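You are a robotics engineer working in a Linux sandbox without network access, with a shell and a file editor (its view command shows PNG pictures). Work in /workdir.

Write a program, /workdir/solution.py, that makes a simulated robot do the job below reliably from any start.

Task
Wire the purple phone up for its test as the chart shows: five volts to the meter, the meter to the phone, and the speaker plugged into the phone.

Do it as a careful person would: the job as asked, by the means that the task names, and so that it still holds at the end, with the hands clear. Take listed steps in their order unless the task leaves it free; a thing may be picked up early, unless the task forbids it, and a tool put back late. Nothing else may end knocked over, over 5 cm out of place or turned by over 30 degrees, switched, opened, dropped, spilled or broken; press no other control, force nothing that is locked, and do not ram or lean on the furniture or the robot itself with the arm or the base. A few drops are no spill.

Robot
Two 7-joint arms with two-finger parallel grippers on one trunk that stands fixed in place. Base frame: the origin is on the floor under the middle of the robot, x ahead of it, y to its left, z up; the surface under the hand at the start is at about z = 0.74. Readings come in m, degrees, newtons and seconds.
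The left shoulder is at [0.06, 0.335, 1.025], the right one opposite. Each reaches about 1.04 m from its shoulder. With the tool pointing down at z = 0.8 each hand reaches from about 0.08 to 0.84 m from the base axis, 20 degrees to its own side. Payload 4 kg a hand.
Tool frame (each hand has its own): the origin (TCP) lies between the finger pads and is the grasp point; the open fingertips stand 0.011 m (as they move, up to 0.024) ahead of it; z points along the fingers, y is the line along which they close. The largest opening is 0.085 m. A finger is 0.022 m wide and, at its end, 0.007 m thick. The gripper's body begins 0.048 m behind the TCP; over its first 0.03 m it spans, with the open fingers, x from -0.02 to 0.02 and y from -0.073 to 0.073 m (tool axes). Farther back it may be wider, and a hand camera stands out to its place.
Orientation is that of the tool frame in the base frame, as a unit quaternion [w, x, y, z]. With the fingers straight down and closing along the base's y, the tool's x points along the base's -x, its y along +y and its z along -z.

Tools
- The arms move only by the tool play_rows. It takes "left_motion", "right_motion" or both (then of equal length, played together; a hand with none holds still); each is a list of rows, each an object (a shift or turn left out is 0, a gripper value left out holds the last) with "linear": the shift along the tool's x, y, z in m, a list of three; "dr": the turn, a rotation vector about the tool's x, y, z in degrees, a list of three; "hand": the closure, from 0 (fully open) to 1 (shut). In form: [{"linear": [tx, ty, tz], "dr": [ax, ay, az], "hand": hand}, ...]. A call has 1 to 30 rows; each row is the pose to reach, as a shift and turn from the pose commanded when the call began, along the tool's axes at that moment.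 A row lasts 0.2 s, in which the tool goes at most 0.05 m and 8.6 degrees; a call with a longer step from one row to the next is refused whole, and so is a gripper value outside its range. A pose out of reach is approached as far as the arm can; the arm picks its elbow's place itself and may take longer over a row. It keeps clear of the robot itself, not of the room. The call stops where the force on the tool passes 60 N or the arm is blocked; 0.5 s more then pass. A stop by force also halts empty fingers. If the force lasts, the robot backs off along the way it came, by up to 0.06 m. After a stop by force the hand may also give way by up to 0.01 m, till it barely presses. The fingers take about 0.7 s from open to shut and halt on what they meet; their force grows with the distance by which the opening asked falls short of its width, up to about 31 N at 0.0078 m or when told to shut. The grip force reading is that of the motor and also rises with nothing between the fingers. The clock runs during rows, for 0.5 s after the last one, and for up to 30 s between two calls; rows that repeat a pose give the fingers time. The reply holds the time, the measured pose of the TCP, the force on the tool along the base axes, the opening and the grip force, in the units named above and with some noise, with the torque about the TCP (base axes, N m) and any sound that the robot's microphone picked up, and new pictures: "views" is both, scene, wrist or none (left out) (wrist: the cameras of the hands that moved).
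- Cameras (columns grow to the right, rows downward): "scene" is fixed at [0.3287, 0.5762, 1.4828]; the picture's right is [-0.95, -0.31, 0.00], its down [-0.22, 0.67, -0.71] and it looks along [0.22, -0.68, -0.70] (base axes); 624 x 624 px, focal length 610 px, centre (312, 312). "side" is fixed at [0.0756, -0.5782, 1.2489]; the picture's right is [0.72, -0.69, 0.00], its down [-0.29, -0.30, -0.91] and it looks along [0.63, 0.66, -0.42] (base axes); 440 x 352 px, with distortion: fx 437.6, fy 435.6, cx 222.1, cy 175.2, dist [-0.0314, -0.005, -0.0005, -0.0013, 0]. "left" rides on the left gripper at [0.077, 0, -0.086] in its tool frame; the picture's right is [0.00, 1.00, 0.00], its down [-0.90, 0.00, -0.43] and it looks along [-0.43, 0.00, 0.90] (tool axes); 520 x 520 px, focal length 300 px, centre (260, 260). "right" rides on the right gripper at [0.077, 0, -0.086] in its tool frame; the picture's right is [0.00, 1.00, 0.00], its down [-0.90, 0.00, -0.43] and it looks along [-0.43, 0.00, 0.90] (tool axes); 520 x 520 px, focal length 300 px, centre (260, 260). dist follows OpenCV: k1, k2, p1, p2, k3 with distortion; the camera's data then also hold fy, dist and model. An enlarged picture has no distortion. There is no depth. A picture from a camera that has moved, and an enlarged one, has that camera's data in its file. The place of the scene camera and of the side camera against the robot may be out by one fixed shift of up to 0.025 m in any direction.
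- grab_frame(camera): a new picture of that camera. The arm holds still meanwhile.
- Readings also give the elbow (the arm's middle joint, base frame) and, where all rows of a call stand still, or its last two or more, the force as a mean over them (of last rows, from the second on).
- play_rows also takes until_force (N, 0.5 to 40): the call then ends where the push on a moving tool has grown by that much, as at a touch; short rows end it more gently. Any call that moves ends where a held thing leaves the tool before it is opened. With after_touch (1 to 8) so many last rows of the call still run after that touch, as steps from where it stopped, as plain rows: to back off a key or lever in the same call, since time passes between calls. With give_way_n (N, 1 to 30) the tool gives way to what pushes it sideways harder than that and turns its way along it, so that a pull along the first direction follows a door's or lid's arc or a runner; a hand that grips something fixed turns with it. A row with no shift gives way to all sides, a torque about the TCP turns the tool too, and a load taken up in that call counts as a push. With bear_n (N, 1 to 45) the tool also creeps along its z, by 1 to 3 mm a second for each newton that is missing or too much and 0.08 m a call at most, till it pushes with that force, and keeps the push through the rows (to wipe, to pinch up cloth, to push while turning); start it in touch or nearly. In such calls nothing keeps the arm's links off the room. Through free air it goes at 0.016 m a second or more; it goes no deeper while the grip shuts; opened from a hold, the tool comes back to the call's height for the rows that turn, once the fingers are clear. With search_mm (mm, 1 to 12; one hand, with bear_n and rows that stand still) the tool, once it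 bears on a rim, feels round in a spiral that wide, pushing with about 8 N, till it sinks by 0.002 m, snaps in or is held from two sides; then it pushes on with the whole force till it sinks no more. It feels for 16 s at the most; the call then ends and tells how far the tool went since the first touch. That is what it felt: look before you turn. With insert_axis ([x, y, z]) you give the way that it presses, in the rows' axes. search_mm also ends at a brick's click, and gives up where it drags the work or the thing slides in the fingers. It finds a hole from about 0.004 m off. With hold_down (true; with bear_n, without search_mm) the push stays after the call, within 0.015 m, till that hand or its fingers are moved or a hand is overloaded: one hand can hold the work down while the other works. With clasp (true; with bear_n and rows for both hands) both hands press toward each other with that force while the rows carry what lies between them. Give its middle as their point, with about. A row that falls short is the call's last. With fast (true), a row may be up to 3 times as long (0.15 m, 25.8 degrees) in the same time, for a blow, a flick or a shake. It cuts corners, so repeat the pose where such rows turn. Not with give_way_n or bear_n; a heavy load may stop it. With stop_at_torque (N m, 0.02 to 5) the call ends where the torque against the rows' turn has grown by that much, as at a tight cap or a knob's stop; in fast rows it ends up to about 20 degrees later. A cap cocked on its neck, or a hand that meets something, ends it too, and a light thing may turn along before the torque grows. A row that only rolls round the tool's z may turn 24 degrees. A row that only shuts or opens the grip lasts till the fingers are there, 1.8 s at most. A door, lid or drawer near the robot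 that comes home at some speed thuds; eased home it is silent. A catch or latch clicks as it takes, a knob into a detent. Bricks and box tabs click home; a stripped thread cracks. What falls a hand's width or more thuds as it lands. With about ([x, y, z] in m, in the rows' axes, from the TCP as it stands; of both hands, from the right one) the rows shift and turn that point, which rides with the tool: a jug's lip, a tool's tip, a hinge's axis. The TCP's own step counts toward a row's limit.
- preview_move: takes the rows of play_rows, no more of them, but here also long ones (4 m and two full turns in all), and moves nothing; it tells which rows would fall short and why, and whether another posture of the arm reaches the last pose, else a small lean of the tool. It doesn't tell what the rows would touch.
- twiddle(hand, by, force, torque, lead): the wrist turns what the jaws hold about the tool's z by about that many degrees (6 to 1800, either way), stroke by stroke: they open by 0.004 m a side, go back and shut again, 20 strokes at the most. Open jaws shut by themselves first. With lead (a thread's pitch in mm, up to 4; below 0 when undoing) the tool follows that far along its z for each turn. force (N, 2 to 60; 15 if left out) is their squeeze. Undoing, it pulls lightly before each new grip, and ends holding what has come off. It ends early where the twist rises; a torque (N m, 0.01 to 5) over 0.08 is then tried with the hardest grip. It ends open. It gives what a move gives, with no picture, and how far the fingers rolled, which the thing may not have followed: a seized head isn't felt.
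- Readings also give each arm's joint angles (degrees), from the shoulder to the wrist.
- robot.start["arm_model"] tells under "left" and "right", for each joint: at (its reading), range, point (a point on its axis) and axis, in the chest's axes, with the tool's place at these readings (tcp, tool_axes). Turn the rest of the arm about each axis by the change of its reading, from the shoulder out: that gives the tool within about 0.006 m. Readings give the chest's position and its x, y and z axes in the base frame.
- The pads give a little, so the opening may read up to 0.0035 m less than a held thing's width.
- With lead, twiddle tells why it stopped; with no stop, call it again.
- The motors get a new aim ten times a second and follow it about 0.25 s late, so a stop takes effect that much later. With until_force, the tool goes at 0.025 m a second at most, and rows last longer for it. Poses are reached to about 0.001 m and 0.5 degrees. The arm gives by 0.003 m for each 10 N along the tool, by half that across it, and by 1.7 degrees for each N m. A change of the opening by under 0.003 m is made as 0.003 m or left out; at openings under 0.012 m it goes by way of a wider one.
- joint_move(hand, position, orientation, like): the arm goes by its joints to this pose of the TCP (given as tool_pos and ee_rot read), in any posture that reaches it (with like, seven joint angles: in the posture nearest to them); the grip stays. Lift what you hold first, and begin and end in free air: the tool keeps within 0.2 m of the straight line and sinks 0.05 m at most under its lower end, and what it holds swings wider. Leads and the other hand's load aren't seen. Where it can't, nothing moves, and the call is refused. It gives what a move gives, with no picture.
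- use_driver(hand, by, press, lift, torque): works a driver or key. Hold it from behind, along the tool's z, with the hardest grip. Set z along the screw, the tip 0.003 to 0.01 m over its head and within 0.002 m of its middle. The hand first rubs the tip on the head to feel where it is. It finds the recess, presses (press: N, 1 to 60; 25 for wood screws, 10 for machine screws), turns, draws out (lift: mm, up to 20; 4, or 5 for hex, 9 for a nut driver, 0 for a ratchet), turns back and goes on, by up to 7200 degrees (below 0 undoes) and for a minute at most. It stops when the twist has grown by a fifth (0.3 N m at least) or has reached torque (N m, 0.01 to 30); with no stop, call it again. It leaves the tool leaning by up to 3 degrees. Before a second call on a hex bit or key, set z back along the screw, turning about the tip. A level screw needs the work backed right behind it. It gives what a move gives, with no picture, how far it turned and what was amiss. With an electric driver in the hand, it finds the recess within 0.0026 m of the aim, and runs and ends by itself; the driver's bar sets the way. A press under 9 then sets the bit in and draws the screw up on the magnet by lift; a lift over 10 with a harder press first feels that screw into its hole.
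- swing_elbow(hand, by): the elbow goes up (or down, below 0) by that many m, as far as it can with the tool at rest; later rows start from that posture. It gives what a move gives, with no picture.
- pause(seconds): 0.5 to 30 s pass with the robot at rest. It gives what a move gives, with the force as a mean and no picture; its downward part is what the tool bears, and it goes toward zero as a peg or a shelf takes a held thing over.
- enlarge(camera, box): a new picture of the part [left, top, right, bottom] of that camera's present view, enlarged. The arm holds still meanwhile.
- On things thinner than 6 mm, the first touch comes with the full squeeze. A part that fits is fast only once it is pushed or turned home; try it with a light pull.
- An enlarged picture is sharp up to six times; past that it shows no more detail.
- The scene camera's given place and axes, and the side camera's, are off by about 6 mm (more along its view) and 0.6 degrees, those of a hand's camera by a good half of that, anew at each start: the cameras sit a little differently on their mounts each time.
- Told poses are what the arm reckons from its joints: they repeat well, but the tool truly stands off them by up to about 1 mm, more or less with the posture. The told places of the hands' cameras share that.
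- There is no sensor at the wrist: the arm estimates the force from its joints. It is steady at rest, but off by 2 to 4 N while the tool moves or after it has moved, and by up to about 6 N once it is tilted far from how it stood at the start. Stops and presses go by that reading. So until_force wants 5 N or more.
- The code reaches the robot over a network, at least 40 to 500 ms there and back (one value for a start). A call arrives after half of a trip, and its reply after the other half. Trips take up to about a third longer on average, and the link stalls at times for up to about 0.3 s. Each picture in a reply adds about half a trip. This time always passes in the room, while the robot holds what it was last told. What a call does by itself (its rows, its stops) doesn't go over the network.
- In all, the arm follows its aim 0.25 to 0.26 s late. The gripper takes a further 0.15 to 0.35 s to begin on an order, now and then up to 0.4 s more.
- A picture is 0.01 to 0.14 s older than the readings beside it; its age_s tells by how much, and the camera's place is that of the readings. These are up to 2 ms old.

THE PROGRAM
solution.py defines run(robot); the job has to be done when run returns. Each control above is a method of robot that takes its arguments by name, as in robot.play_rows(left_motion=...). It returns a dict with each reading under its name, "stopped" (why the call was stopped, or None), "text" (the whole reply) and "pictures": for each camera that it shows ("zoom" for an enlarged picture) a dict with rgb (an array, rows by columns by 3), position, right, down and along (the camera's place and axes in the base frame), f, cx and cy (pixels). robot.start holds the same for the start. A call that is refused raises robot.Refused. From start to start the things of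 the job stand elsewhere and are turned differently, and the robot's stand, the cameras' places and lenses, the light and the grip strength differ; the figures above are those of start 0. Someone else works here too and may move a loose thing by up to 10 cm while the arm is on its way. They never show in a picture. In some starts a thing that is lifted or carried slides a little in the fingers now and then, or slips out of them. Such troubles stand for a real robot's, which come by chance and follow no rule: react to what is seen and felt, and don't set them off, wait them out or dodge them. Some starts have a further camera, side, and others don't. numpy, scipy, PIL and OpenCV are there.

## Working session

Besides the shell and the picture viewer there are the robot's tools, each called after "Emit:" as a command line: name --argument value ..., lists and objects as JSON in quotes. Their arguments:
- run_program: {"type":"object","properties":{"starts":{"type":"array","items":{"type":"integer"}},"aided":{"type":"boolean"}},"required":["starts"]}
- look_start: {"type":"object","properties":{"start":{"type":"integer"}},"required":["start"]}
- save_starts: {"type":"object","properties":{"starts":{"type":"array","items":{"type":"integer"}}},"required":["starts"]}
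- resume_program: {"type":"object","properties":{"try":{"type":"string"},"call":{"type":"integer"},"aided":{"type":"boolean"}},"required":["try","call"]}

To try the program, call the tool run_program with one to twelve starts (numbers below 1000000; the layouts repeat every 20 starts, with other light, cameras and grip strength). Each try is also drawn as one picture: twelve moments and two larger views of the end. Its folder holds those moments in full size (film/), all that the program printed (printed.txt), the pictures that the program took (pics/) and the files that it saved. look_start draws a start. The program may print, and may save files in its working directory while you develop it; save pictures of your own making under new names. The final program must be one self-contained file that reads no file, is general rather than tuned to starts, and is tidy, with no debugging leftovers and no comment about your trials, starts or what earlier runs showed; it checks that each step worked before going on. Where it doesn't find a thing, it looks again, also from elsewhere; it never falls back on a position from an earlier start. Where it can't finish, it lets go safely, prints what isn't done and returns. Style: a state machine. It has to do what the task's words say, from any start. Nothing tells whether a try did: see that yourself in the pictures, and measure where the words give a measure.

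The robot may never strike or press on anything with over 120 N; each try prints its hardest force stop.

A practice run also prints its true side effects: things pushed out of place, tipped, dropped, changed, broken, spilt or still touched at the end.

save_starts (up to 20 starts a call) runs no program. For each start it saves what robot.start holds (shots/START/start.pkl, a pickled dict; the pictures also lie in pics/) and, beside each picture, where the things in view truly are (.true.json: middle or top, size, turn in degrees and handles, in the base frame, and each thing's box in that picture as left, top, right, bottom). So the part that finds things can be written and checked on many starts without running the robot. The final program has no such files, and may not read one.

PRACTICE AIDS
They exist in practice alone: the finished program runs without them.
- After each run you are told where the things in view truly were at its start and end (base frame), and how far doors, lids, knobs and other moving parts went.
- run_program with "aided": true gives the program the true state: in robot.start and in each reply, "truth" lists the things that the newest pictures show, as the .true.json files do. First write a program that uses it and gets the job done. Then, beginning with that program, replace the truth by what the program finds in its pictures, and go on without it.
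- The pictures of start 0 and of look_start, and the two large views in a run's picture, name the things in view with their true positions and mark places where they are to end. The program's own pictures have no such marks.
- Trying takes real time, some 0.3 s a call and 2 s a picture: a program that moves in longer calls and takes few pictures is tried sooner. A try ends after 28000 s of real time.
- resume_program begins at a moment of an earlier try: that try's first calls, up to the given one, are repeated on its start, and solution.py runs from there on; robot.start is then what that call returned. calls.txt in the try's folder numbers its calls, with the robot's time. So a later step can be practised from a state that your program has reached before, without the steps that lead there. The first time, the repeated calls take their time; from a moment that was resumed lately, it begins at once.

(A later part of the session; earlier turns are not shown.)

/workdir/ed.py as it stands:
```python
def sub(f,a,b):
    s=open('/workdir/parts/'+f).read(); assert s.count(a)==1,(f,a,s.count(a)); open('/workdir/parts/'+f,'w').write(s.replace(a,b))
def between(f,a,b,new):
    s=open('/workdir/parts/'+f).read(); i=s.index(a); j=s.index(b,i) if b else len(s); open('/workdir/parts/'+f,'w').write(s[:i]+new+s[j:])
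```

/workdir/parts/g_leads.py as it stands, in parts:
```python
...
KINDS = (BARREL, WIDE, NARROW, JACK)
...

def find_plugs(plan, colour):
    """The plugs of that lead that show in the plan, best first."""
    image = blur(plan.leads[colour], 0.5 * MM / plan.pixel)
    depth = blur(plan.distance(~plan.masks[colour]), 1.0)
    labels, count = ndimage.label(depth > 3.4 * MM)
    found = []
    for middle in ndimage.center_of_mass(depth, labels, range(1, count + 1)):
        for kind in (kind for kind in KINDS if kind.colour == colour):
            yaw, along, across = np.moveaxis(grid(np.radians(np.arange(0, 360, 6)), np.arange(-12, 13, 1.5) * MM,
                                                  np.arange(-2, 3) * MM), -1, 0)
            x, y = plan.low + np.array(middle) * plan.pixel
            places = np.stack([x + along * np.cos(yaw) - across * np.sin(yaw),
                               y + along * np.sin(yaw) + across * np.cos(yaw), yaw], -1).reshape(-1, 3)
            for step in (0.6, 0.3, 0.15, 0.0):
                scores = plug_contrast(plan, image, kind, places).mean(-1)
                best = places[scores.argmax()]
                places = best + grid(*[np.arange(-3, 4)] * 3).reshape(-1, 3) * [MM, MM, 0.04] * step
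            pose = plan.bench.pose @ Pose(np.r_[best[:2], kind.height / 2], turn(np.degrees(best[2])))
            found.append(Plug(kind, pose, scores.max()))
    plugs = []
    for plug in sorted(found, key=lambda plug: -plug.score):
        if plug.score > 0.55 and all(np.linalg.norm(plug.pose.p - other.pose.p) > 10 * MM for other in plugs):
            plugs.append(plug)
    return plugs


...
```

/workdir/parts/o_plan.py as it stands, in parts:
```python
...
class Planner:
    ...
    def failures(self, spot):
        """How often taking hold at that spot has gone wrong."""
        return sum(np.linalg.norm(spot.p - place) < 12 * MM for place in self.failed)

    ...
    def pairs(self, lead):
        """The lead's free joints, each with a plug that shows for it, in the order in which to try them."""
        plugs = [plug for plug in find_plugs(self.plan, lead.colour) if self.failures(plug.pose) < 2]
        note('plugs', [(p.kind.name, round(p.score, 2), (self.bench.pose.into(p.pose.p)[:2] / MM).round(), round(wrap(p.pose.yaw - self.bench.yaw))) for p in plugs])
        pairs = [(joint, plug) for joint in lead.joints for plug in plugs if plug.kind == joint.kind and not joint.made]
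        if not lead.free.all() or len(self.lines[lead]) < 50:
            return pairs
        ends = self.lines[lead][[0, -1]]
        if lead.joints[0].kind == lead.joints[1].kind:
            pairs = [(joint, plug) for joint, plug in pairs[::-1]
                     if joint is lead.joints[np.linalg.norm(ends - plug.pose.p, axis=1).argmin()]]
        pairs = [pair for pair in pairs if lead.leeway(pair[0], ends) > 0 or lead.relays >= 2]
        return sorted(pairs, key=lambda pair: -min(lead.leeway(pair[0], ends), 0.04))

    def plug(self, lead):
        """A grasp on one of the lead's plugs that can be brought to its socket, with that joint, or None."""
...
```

View /workdir/v/close024_0.png

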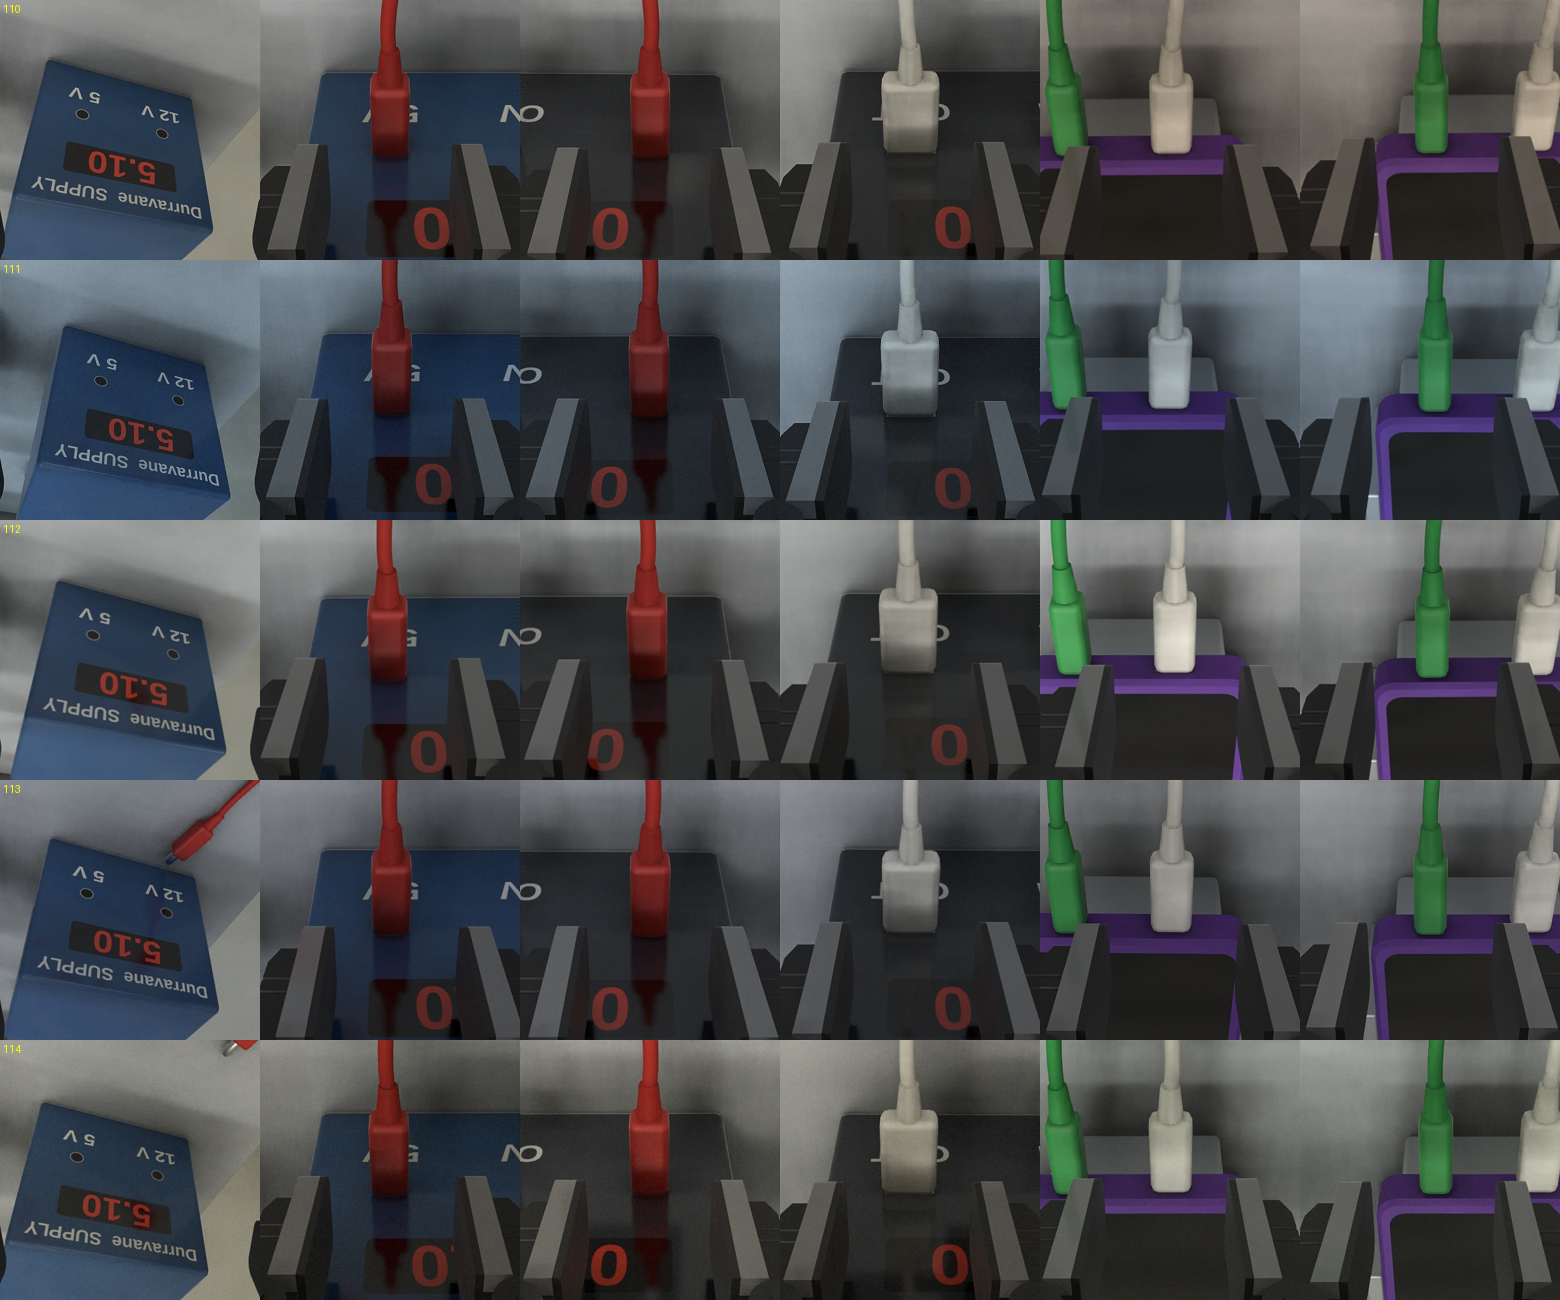

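View /workdir/v/close024_1.png

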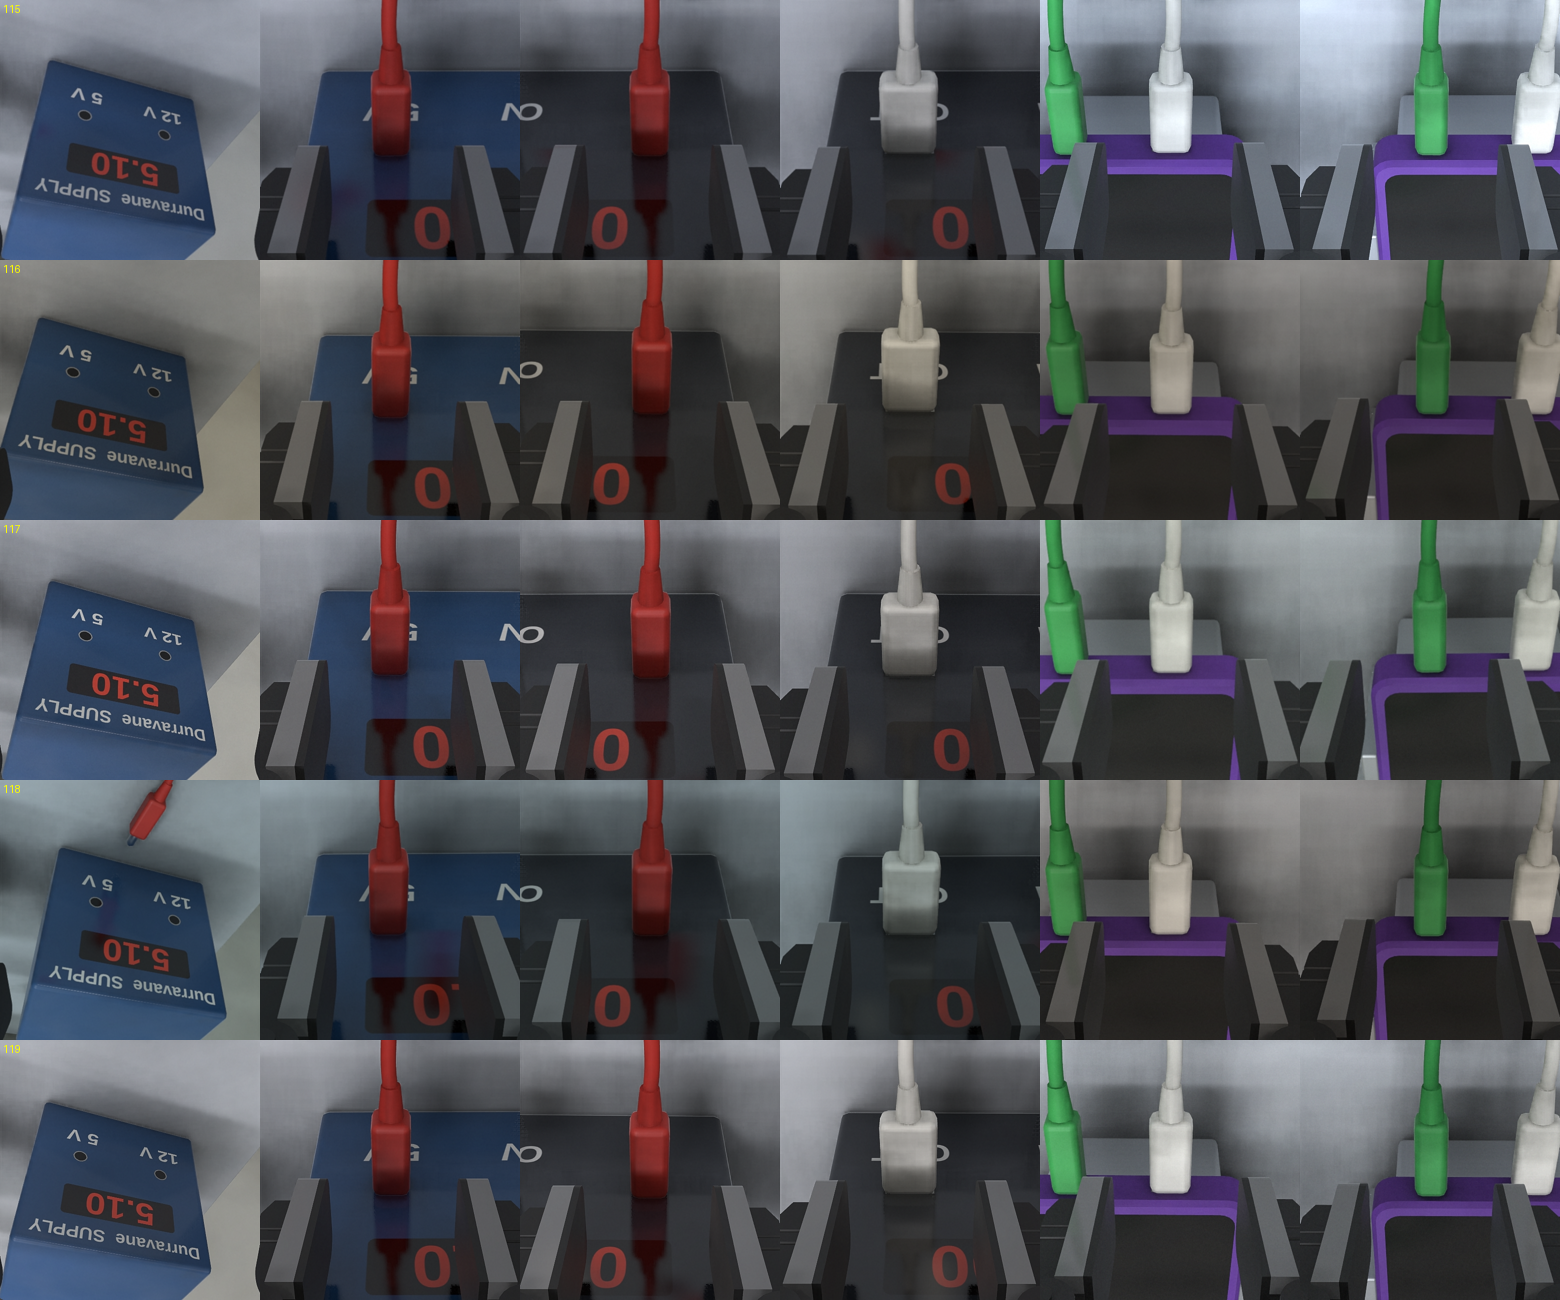

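Emit:
run_program --starts '[103,482,7319,25816,60004,133707,271821,314153,577210,699998,828185,940411]'

```text
start 103: the program ran to its end; ended at 354 s after 198 calls; force stops 0; side effects: none; picture: runs/025_start103/film.png
truly, at the start (base frame, m): red lead middle [0.59, 0.242, 0.742]; red barrel plug middle [0.678, 0.27, 0.745], turned -106.0 degrees; red barrel plug middle [0.652, 0.173, 0.745], turned -106.0 degrees; white lead middle [0.567, 0.074, 0.742]; wide white plug middle [0.663, 0.076, 0.744], turned -122.0 degrees; narrow white plug middle [0.606, -0.012, 0.744], turned -122.0 degrees; green lead middle [0.527, -0.161, 0.743]; green jack plug middle [0.555, -0.095, 0.745], turned -96.0 degrees; yellow foam pad middle [0.442, -0.337, 0.744], turned -97.0 degrees
truly, at the end (base frame, m): red lead middle [0.609, 0.144, 0.773]; red barrel plug middle [0.693, 0.178, 0.782], turned -98.0 degrees; red barrel plug middle [0.679, 0.087, 0.782], turned -98.0 degrees; white lead middle [0.585, -0.003, 0.774]; wide white plug middle [0.672, 0.039, 0.782], turned -99.0 degrees; narrow white plug middle [0.654, -0.068, 0.782], turned -98.0 degrees; green lead middle [0.568, -0.143, 0.757]; green jack plug middle [0.654, -0.098, 0.782], turned -98.0 degrees; green rubber bed middle [0.428, -0.431, 0.744], turned -101.0 degrees; screen press middle [0.499, -0.563, 0.775], turned -99.0 degrees; yellow foam pad middle [0.442, -0.337, 0.744], turned -97.0 degrees; gold phone body middle [0.591, -0.455, 0.744], turned -98.0 degrees; white touch screen middle [0.55, -0.694, 0.755], turned -100.0 degrees; screen mat middle [0.55, -0.694, 0.747], turned -99.0 degrees; silver pressure plate middle [0.605, -0.361, 0.745], turned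 -99.0 degrees; blue cross bar middle [0.503, -0.771, 0.745], turned -101.0 degrees
All five plugs are home.

start 482: the program ran to its end; ended at 332 s after 210 calls; force stops 0; side effects: none; picture: runs/025_start482/film.png
truly, at the start (base frame, m): red lead middle [0.476, 0.094, 0.742]; red barrel plug middle [0.568, 0.098, 0.745], turned -122.0 degrees; red barrel plug middle [0.517, 0.011, 0.745], turned -118.0 degrees; white lead middle [0.482, 0.084, 0.744]; wide white plug middle [0.525, 0.181, 0.745], turned -54.0 degrees; narrow white plug middle [0.579, 0.049, 0.744], turned -75.0 degrees; green lead middle [0.551, -0.156, 0.743]; green jack plug middle [0.605, -0.096, 0.745], turned -97.0 degrees; yellow foam pad middle [0.465, -0.352, 0.744], turned -91.0 degrees
truly, at the end (base frame, m): red lead middle [0.586, 0.142, 0.774]; red barrel plug middle [0.666, 0.184, 0.782], turned -93.0 degrees; red barrel plug middle [0.661, 0.092, 0.782], turned -93.0 degrees; white lead middle [0.578, -0.006, 0.769]; wide white plug middle [0.659, 0.044, 0.782], turned -93.0 degrees; narrow white plug middle [0.651, -0.065, 0.782], turned -92.0 degrees; green lead middle [0.573, -0.146, 0.756]; green jack plug middle [0.654, -0.095, 0.782], turned -93.0 degrees; green rubber bed middle [0.46, -0.447, 0.744], turned -95.0 degrees; yellow foam pad middle [0.465, -0.352, 0.744], turned -91.0 degrees; screen press middle [0.543, -0.572, 0.775], turned -93.0 degrees; gold phone body middle [0.625, -0.456, 0.744], turned -92.0 degrees
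All five plugs are home.

start 7319: the program ran to its end; ended at 307 s after 180 calls; force stops 0; side effects: none; picture: runs/025_start7319/film.png
truly, at the start (base frame, m): red lead middle [0.362, 0.107, 0.744]; red barrel plug middle [0.452, 0.135, 0.745], turned -102.0 degrees; red barrel plug middle [0.422, 0.04, 0.745], turned -104.0 degrees; white lead middle [0.364, 0.115, 0.742]; wide white plug middle [0.406, 0.204, 0.744], turned -62.0 degrees; narrow white plug middle [0.466, 0.08, 0.744], turned -81.0 degrees; green lead middle [0.448, -0.147, 0.743]; green jack plug middle [0.472, -0.085, 0.745], turned -95.0 degrees; yellow foam pad middle [0.392, -0.338, 0.744], turned -86.0 degrees; silver pressure plate middle [0.557, -0.333, 0.745], turned -88.0 degrees; green rubber bed middle [0.395, -0.433, 0.744], turned -90.0 degrees; gold phone body middle [0.559, -0.428, 0.744], turned -87.0 degrees
truly, at the end (base frame, m): red lead middle [0.471, 0.165, 0.773]; red barrel plug middle [0.547, 0.213, 0.781], turned -88.0 degrees; red barrel plug middle [0.55, 0.121, 0.782], turned -89.0 degrees; white lead middle [0.474, 0.016, 0.774]; wide white plug middle [0.551, 0.073, 0.782], turned -88.0 degrees; narrow white plug middle [0.553, -0.035, 0.782], turned -88.0 degrees; green lead middle [0.482, -0.124, 0.757]; green jack plug middle [0.558, -0.066, 0.782], turned -88.0 degrees; green rubber bed middle [0.395, -0.433, 0.744], turned -90.0 degrees; screen press middle [0.488, -0.55, 0.775], turned -88.0 degrees; yellow foam pad middle [0.392, -0.338, 0.744], turned -86.0 degrees; gold phone body middle [0.559, -0.428, 0.744], turned -87.0 degrees; white touch screen middle [0.562, -0.67, 0.755], turned -89.0 degrees; silver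 pressure plate middle [0.557, -0.333, 0.745], turned -88.0 degrees; screen mat middle [0.562, -0.67, 0.747], turned -88.0 degrees
All five plugs are home.

start 25816: the program ran to its end; ended at 274 s after 188 calls; force stops 0; side effects: none; picture: runs/025_start25816/film.png
truly, at the start (base frame, m): red lead middle [0.32, 0.086, 0.744]; red barrel plug middle [0.352, 0.173, 0.745], turned -53.0 degrees; red barrel plug middle [0.412, 0.093, 0.746], turned -52.0 degrees; white lead middle [0.402, 0.056, 0.742]; wide white plug middle [0.472, 0.122, 0.744], turned -78.0 degrees; narrow white plug middle [0.488, 0.019, 0.744], turned -80.0 degrees; green lead middle [0.486, -0.116, 0.743]; green jack plug middle [0.498, -0.059, 0.745], turned -76.0 degrees; yellow foam pad middle [0.464, -0.293, 0.744], turned -75.0 degrees; silver pressure plate middle [0.625, -0.257, 0.745], turned -77.0 degrees
truly, at the end (base frame, m): red lead middle [0.444, 0.216, 0.772]; red barrel plug middle [0.509, 0.277, 0.781], turned -77.0 degrees; red barrel plug middle [0.53, 0.188, 0.782], turned -77.0 degrees; white lead middle [0.476, 0.07, 0.774]; wide white plug middle [0.541, 0.141, 0.782], turned -77.0 degrees; narrow white plug middle [0.564, 0.034, 0.782], turned -77.0 degrees; green lead middle [0.51, -0.063, 0.757]; green jack plug middle [0.574, 0.006, 0.782], turned -77.0 degrees; green rubber bed middle [0.485, -0.386, 0.744], turned -79.0 degrees; yellow foam pad middle [0.464, -0.293, 0.744], turned -75.0 degrees; screen press middle [0.599, -0.483, 0.775], turned -77.0 degrees
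All five plugs are home.

start 60004: the program ran to its end; ended at 289 s after 197 calls; force stops 0; side effects: none; picture: runs/025_start60004/film.png
truly, at the start (base frame, m): red lead middle [0.416, 0.161, 0.742]; red barrel plug middle [0.508, 0.162, 0.745], turned -123.0 degrees; red barrel plug middle [0.454, 0.077, 0.745], turned -123.0 degrees; white lead middle [0.495, -0.113, 0.746]; wide white plug middle [0.587, -0.091, 0.744], turned -109.0 degrees; narrow white plug middle [0.552, -0.19, 0.744], turned -109.0 degrees; green lead middle [0.437, -0.223, 0.743]; green jack plug middle [0.467, -0.152, 0.745], turned -101.0 degrees; yellow foam pad middle [0.347, -0.413, 0.744], turned -96.0 degrees; silver pressure plate middle [0.511, -0.438, 0.745], turned -98.0 degrees
truly, at the end (base frame, m): red lead middle [0.514, 0.067, 0.774]; red barrel plug middle [0.598, 0.101, 0.782], turned -98.0 degrees; red barrel plug middle [0.584, 0.01, 0.782], turned -98.0 degrees; white lead middle [0.491, -0.078, 0.776]; wide white plug middle [0.577, -0.037, 0.782], turned -99.0 degrees; narrow white plug middle [0.559, -0.145, 0.782], turned -98.0 degrees; green lead middle [0.473, -0.218, 0.757]; green jack plug middle [0.559, -0.175, 0.782], turned -99.0 degrees; green rubber bed middle [0.333, -0.507, 0.744], turned -100.0 degrees; yellow foam pad middle [0.347, -0.413, 0.744], turned -96.0 degrees; screen press middle [0.405, -0.639, 0.775], turned -98.0 degrees; gold phone body middle [0.497, -0.532, 0.744], turned -97.0 degrees; silver pressure plate middle [0.511, -0.438, 0.745], turned -98.0 degrees; white touch screen middle [0.456, -0.77, 0.755], turned -99.0 degrees; screen mat middle [0.456, -0.77, 0.747], turned -98.0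 degrees
All five plugs are home.

start 133707: the program ran to its end; ended at 390 s after 234 calls; force stops 0; side effects: none; picture: runs/025_start133707/film.png
truly, at the start (base frame, m): red lead middle [0.444, 0.074, 0.742]; red barrel plug middle [0.467, 0.164, 0.745], turned -47.0 degrees; red barrel plug middle [0.535, 0.09, 0.745], turned -47.0 degrees; white lead middle [0.602, -0.15, 0.742]; wide white plug middle [0.645, -0.065, 0.744], turned -60.0 degrees; narrow white plug middle [0.696, -0.156, 0.744], turned -60.0 degrees; green lead middle [0.571, -0.22, 0.744]; green jack plug middle [0.597, -0.151, 0.745], turned -84.0 degrees; yellow foam pad middle [0.542, -0.423, 0.744], turned -76.0 degrees
truly, at the end (base frame, m): red lead middle [0.534, 0.086, 0.774]; red barrel plug middle [0.601, 0.146, 0.782], turned -78.0 degrees; red barrel plug middle [0.619, 0.056, 0.782], turned -78.0 degrees; white lead middle [0.562, -0.061, 0.775]; wide white plug middle [0.629, 0.009, 0.782], turned -78.0 degrees; narrow white plug middle [0.649, -0.098, 0.782], turned -79.0 degrees; green lead middle [0.594, -0.198, 0.755]; green jack plug middle [0.659, -0.127, 0.782], turned -78.0 degrees; yellow foam pad middle [0.542, -0.423, 0.744], turned -76.0 degrees; green rubber bed middle [0.561, -0.516, 0.744], turned -80.0 degrees
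All five plugs are home.

start 271821: the program ran to its end; ended at 329 s after 215 calls; force stops 0; side effects: none; picture: runs/025_start271821/film.png
truly, at the start (base frame, m): red lead middle [0.482, 0.136, 0.746]; red barrel plug middle [0.573, 0.147, 0.745], turned -115.0 degrees; red barrel plug middle [0.53, 0.056, 0.745], turned -115.0 degrees; white lead middle [0.378, 0.154, 0.742]; wide white plug middle [0.471, 0.177, 0.744], turned -109.0 degrees; narrow white plug middle [0.435, 0.078, 0.744], turned -109.0 degrees; green lead middle [0.447, -0.164, 0.743]; green jack plug middle [0.499, -0.118, 0.745], turned -94.0 degrees; yellow foam pad middle [0.376, -0.35, 0.744], turned -87.0 degrees; silver pressure plate middle [0.541, -0.347, 0.745], turned -89.0 degrees
truly, at the end (base frame, m): red lead middle [0.463, 0.154, 0.776]; red barrel plug middle [0.54, 0.199, 0.782], turned -90.0 degrees; red barrel plug middle [0.541, 0.107, 0.782], turned -89.0 degrees; white lead middle [0.463, 0.003, 0.774]; wide white plug middle [0.542, 0.059, 0.782], turned -90.0 degrees; narrow white plug middle [0.542, -0.05, 0.782], turned -90.0 degrees; green lead middle [0.469, -0.133, 0.755]; green jack plug middle [0.546, -0.08, 0.782], turned -89.0 degrees; green rubber bed middle [0.377, -0.444, 0.744], turned -91.0 degrees; screen press middle [0.468, -0.563, 0.775], turned -89.0 degrees; yellow foam pad middle [0.376, -0.35, 0.744], turned -87.0 degrees; gold phone body middle [0.542, -0.442, 0.744], turned -88.0 degrees; silver pressure plate middle [0.541, -0.347, 0.745], turned -89.0 degrees; white touch screen middle [0.54, -0.684, 0.755], turned -90.0 degrees; screen mat middle [0.54, -0.684, 0.747], turned -89.0 degrees;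 blue cross bar middle [0.506, -0.768, 0.745], turned -91.0 degrees
All five plugs are home.

start 314153: the program ran to its end; ended at 315 s after 178 calls; force stops 0; side effects: none; picture: runs/025_start314153/film.png
truly, at the start (base frame, m): red lead middle [0.531, 0.225, 0.742]; red barrel plug middle [0.622, 0.237, 0.745], turned -115.0 degrees; red barrel plug middle [0.58, 0.146, 0.745], turned -115.0 degrees; white lead middle [0.516, -0.059, 0.746]; wide white plug middle [0.6, -0.015, 0.744], turned -95.0 degrees; narrow white plug middle [0.589, -0.119, 0.744], turned -95.0 degrees; green lead middle [0.478, -0.163, 0.743]; green jack plug middle [0.5, -0.089, 0.745], turned -91.0 degrees; yellow foam pad middle [0.4, -0.343, 0.744], turned -94.0 degrees
truly, at the end (base frame, m): red lead middle [0.549, 0.143, 0.773]; red barrel plug middle [0.632, 0.18, 0.782], turned -96.0 degrees; red barrel plug middle [0.621, 0.089, 0.782], turned -96.0 degrees; white lead middle [0.531, -0.004, 0.777]; wide white plug middle [0.616, 0.041, 0.782], turned -96.0 degrees; narrow white plug middle [0.602, -0.067, 0.782], turned -97.0 degrees; green lead middle [0.519, -0.144, 0.757]; green jack plug middle [0.603, -0.097, 0.782], turned -96.0 degrees; green rubber bed middle [0.389, -0.437, 0.744], turned -98.0 degrees; screen press middle [0.465, -0.567, 0.775], turned -96.0 degrees; yellow foam pad middle [0.4, -0.343, 0.744], turned -94.0 degrees; gold phone body middle [0.553, -0.456, 0.744], turned -95.0 degrees; white touch screen middle [0.521, -0.696, 0.755], turned -97.0 degrees; silver pressure plate middle [0.564, -0.362, 0.745], turned -96.0 degrees; screen mat middle [0.521, -0.696, 0.747], turned -96.0 degrees; blue cross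 bar middle [0.477, -0.774, 0.745], turned -98.0 degrees
All five plugs are home.

start 577210: the program ran to its end; ended at 361 s after 229 calls; force stops 0; side effects: none; picture: runs/025_start577210/film.png
truly, at the start (base frame, m): red lead middle [0.42, 0.082, 0.742]; red barrel plug middle [0.5, 0.127, 0.745], turned -93.0 degrees; red barrel plug middle [0.494, 0.028, 0.745], turned -93.0 degrees; white lead middle [0.516, 0.08, 0.742]; wide white plug middle [0.608, 0.11, 0.744], turned -105.0 degrees; narrow white plug middle [0.579, 0.009, 0.744], turned -105.0 degrees; green lead middle [0.503, -0.158, 0.743]; green jack plug middle [0.527, -0.09, 0.745], turned -97.0 degrees; yellow foam pad middle [0.421, -0.338, 0.744], turned -96.0 degrees; silver pressure plate middle [0.584, -0.36, 0.745], turned -98.0 degrees; green rubber bed middle [0.408, -0.432, 0.744], turned -100.0 degrees
truly, at the end (base frame, m): red lead middle [0.582, 0.145, 0.773]; red barrel plug middle [0.665, 0.18, 0.782], turned -98.0 degrees; red barrel plug middle [0.653, 0.089, 0.782], turned -97.0 degrees; white lead middle [0.559, -0.003, 0.773]; wide white plug middle [0.646, 0.041, 0.782], turned -98.0 degrees; narrow white plug middle [0.63, -0.067, 0.782], turned -97.0 degrees; green lead middle [0.544, -0.142, 0.757]; green jack plug middle [0.628, -0.097, 0.782], turned -98.0 degrees; green rubber bed middle [0.408, -0.432, 0.744], turned -100.0 degrees; screen press middle [0.481, -0.563, 0.775], turned -98.0 degrees; yellow foam pad middle [0.421, -0.338, 0.744], turned -96.0 degrees; gold phone body middle [0.571, -0.454, 0.744], turned -97.0 degrees; white touch screen middle [0.533, -0.693, 0.755], turned -99.0 degrees; screen mat middle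 [0.533, -0.693, 0.747], turned -98.0 degrees; silver pressure plate middle [0.584, -0.36, 0.745], turned -98.0 degrees; blue cross bar middle [0.487, -0.771, 0.745], turned -100.0 degrees
All five plugs are home.

start 699998: the program ran to its end; ended at 303 s after 197 calls; force stops 0; side effects: none; picture: runs/025_start699998/film.png
truly, at the start (base frame, m): red lead middle [0.415, 0.096, 0.742]; red barrel plug middle [0.464, 0.175, 0.745], turned -65.0 degrees; red barrel plug middle [0.506, 0.084, 0.745], turned -65.0 degrees; white lead middle [0.454, -0.079, 0.742]; wide white plug middle [0.511, -0.002, 0.744], turned -70.0 degrees; narrow white plug middle [0.546, -0.1, 0.744], turned -70.0 degrees; green lead middle [0.616, -0.213, 0.743]; green jack plug middle [0.596, -0.163, 0.745], turned -54.0 degrees; yellow foam pad middle [0.656, -0.374, 0.744], turned -54.0 degrees; silver pressure plate middle [0.793, -0.282, 0.745], turned -56.0 degrees; green rubber bed middle [0.709, -0.453, 0.744], turned -58.0 degrees
truly, at the end (base frame, m): red lead middle [0.456, 0.094, 0.773]; red barrel plug middle [0.496, 0.175, 0.782], turned -56.0 degrees; red barrel plug middle [0.547, 0.099, 0.782], turned -56.0 degrees; white lead middle [0.538, -0.031, 0.773]; wide white plug middle [0.573, 0.059, 0.781], turned -56.0 degrees; narrow white plug middle [0.633, -0.032, 0.782], turned -56.0 degrees; green lead middle [0.619, -0.145, 0.756]; green jack plug middle [0.652, -0.055, 0.781], turned -56.0 degrees
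Setback: the narrow plug doesn't sit in the fingers as it was taken.
All five plugs are home.

start 828185: the program ran to its end; ended at 233 s after 184 calls; force stops 0; side effects: none; picture: runs/025_start828185/film.png
truly, at the start (base frame, m): red lead middle [0.438, 0.234, 0.742]; red barrel plug middle [0.528, 0.252, 0.745], turned -112.0 degrees; red barrel plug middle [0.492, 0.159, 0.745], turned -112.0 degrees; white lead middle [0.452, 0.04, 0.742]; wide white plug middle [0.519, 0.109, 0.744], turned -77.0 degrees; narrow white plug middle [0.541, 0.006, 0.744], turned -77.0 degrees; green lead middle [0.459, -0.112, 0.743]; green jack plug middle [0.507, -0.048, 0.745], turned -101.0 degrees; yellow foam pad middle [0.366, -0.305, 0.744], turned -95.0 degrees; silver pressure plate middle [0.529, -0.325, 0.745], turned -97.0 degrees; green rubber bed middle [0.354, -0.4, 0.744], turned -99.0 degrees
truly, at the end (base frame, m): red lead middle [0.517, 0.181, 0.773]; red barrel plug middle [0.6, 0.217, 0.782], turned -97.0 degrees; red barrel plug middle [0.589, 0.126, 0.782], turned -97.0 degrees; white lead middle [0.498, 0.033, 0.773]; wide white plug middle [0.583, 0.078, 0.782], turned -97.0 degrees; narrow white plug middle [0.569, -0.03, 0.782], turned -97.0 degrees; green lead middle [0.486, -0.106, 0.756]; green jack plug middle [0.57, -0.06, 0.782], turned -97.0 degrees; screen press middle [0.43, -0.529, 0.775], turned -97.0 degrees; green rubber bed middle [0.354, -0.4, 0.744], turned -99.0 degrees; yellow foam pad middle [0.366, -0.305, 0.744], turned -95.0 degrees; white touch screen middle [0.485, -0.659, 0.755], turned -98.0 degrees; gold phone body middle [0.518, -0.419, 0.744], turned -96.0 degrees; screen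 mat middle [0.485, -0.659, 0.747], turned -97.0 degrees; blue cross bar middle [0.441, -0.737, 0.745], turned -99.0 degrees; silver pressure plate middle [0.529, -0.325, 0.745], turned -97.0 degrees
Setback: the white lead isn't where it was seen.
All five plugs are home.

start 940411: the program ran to its end; ended at 243 s after 181 calls; force stops 0; side effects: none; picture: runs/025_start940411/film.png
truly, at the start (base frame, m): red lead middle [0.378, 0.04, 0.742]; red barrel plug middle [0.409, 0.127, 0.745], turned -52.0 degrees; red barrel plug middle [0.471, 0.048, 0.745], turned -52.0 degrees; white lead middle [0.53, -0.053, 0.742]; wide white plug middle [0.58, 0.028, 0.744], turned -65.0 degrees; narrow white plug middle [0.623, -0.068, 0.744], turned -65.0 degrees; green lead middle [0.626, -0.192, 0.743]; green jack plug middle [0.598, -0.133, 0.745], turned -57.0 degrees
truly, at the end (base frame, m): red lead middle [0.485, 0.099, 0.774]; red barrel plug middle [0.525, 0.179, 0.782], turned -57.0 degrees; red barrel plug middle [0.575, 0.102, 0.782], turned -57.0 degrees; white lead middle [0.565, -0.027, 0.772]; wide white plug middle [0.601, 0.062, 0.782], turned -57.0 degrees; narrow white plug middle [0.66, -0.03, 0.782], turned -57.0 degrees; green lead middle [0.645, -0.143, 0.758]; green jack plug middle [0.679, -0.053, 0.782], turned -57.0 degrees
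All five plugs are home.
```

```bash
cd /workdir && python3 -c "
from PIL import Image, ImageDraw
import glob,os
ds=sorted(glob.glob('runs/025_*'),key=lambda d:int(d.split('start')[1]))
S=160
W=Image.new('RGB',(S*10,S*6))
for r,d in enumerate(ds):
    z=sorted(glob.glob(d+'/pics/*zoom*.png'))
    for c,f in enumerate(z[-5:]): W.paste(Image.open(f).crop((110,90,410,390)).resize((S,S)),((c+r%2*5)*S,r//2*S))
    ImageDraw.Draw(W).text((3+r%2*5*S,r//2*S+3),d.split('start')[1],fill='yellow')
W.save('v/close025.png')
S=200
W=Image.new('RGB',(S*8,S*6))
for r,n in enumerate((699998,828185)):
    z=sorted(glob.glob(f'runs/025_start{n}/pics/*zoom*.png'))[22:46]
    for i,f in enumerate(z):
        W.paste(Image.open(f).resize((S,S)),(i%8*S,(r*3+i//8)*S)); ImageDraw.Draw(W).text((i%8*S+3,(r*3+i//8)*S+3),f'{n} '+os.path.basename(f)[:3],fill='yellow')
W.save('v/setb.png')
"
```

```text
(no output)
```

View /workdir/v/close025.png

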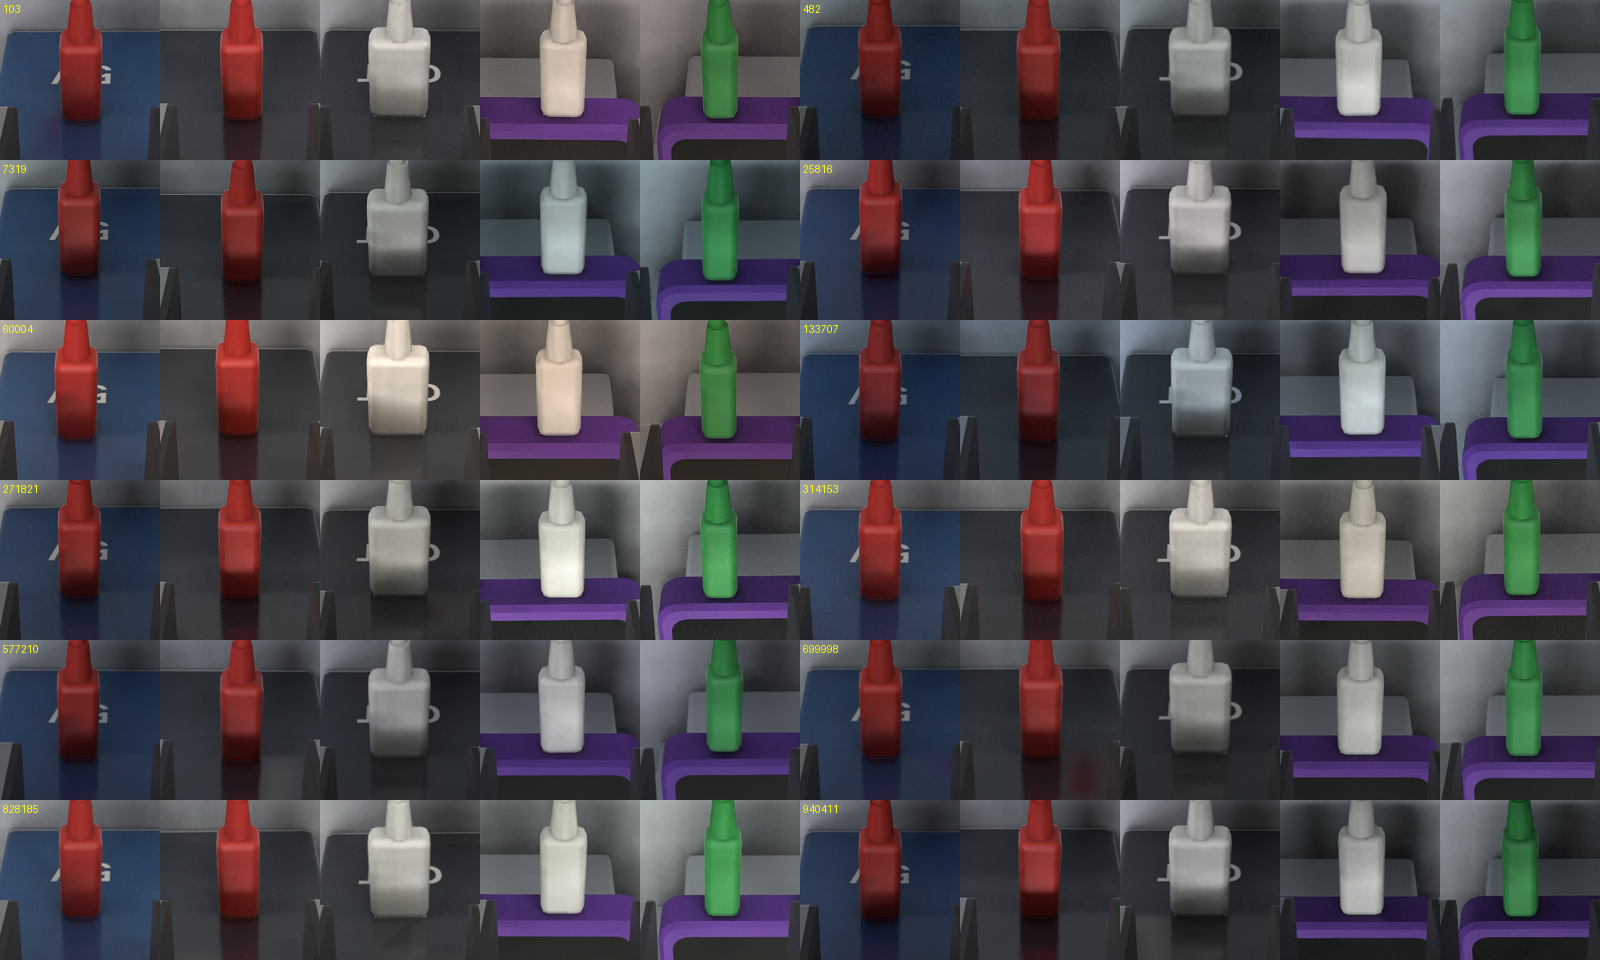

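View /workdir/v/setb.png

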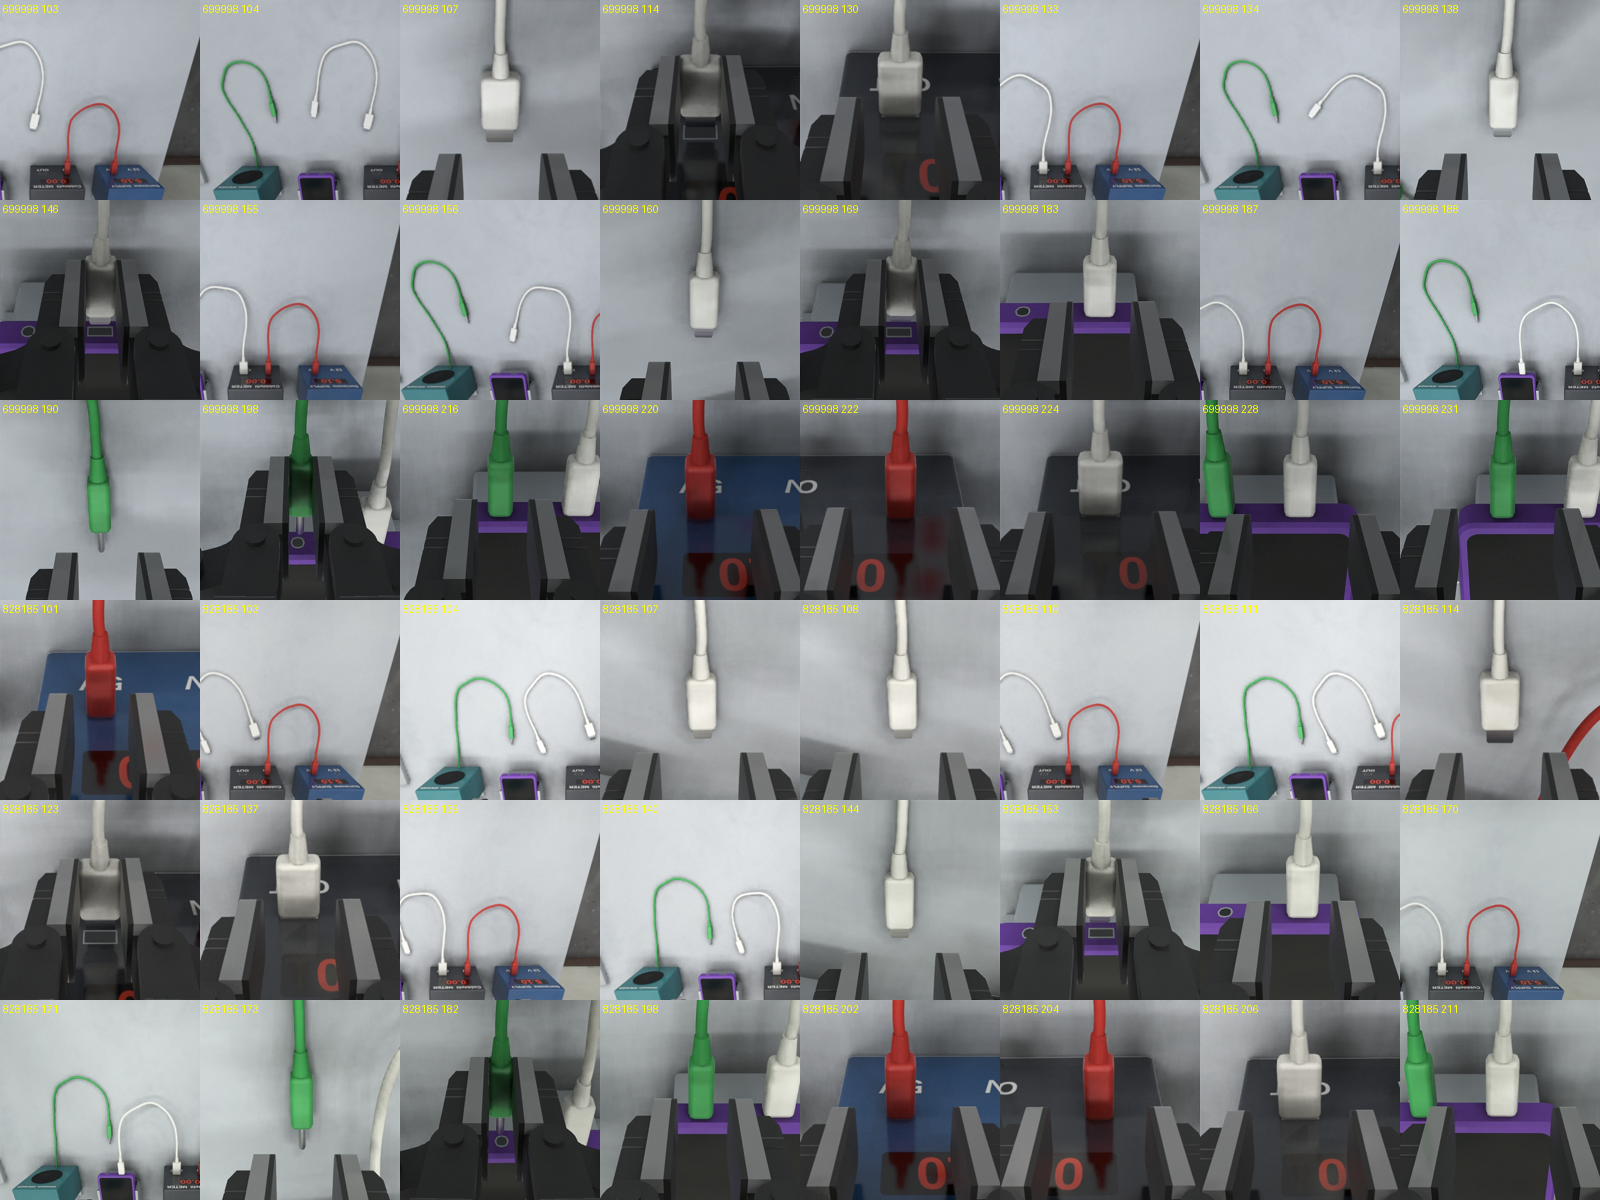

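```bash
cd /workdir && cp solution.py solution_32of32.py && python3 - <<'EOF'
from ed import *
sub('g_leads.py','''def find_plugs(plan, colour):
    """The plugs of that lead that show in the plan, best first."""''','''def find_plugs(plan, colour, kinds=KINDS):
    """The plugs of that lead that show in the plan, each as the likeliest of those kinds, best first."""''')
sub('g_leads.py','''for kind in (kind for kind in KINDS if kind.colour == colour):''','''for kind in (kind for kind in kinds if kind.colour == colour):''')
sub('o_plan.py','''        plugs = [plug for plug in find_plugs(self.plan, lead.colour) if self.failures(plug.pose) < 2]''','''        kinds = {joint.kind for joint in lead.joints if not joint.made}
        plugs = [plug for plug in find_plugs(self.plan, lead.colour, kinds) if self.failures(plug.pose) < 2]''')
EOF
./fin.sh; diff solution_32of32.py solution.py; awk 'length>120' solution.py; python3 -c "import solution"; grep -nE 'open\(|pickle|truth|imwrite|note\(|print\(' solution.py; grep -n '#' solution.py | grep -v -- '-----'
```

```text
1657 solution.py
839,840c839,840
< def find_plugs(plan, colour):
<     """The plugs of that lead that show in the plan, best first."""
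---
> def find_plugs(plan, colour, kinds=KINDS):
>     """The plugs of that lead that show in the plan, each as the likeliest of those kinds, best first."""
846c846
<         for kind in (kind for kind in KINDS if kind.colour == colour):
---
>         for kind in (kind for kind in kinds if kind.colour == colour):
1466c1466,1467
<         plugs = [plug for plug in find_plugs(self.plan, lead.colour) if self.failures(plug.pose) < 2]
---
>         kinds = {joint.kind for joint in lead.joints if not joint.made}
>         plugs = [plug for plug in find_plugs(self.plan, lead.colour, kinds) if self.failures(plug.pose) < 2]
1122:        print(f"The {arm.name} camera is used as told: its pads weren't seen clearly.")
1518:                print(f"Setback: {trouble}.")
1653:        print("Not done: " + "; ".join(undone) + "." if undone else "All five plugs are home.")
610:            [[0, left - 48, 0], [72, left + 48, 101]],          # supply
611:            [[0, -48, 0], [72, 48, 101]],                       # meter
612:            [[0, right - 32, 35], [137, right + 38, 51]],       # phone
613:            [[9, right - 38, 0], [130, right + 44, 47]],        # its stand
614:            [[0, right - 168, 0], [62, right - 86, 96]],        # speaker
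615:            [[150, -450, 0], [200, 300, 480]]])                 # chart
```

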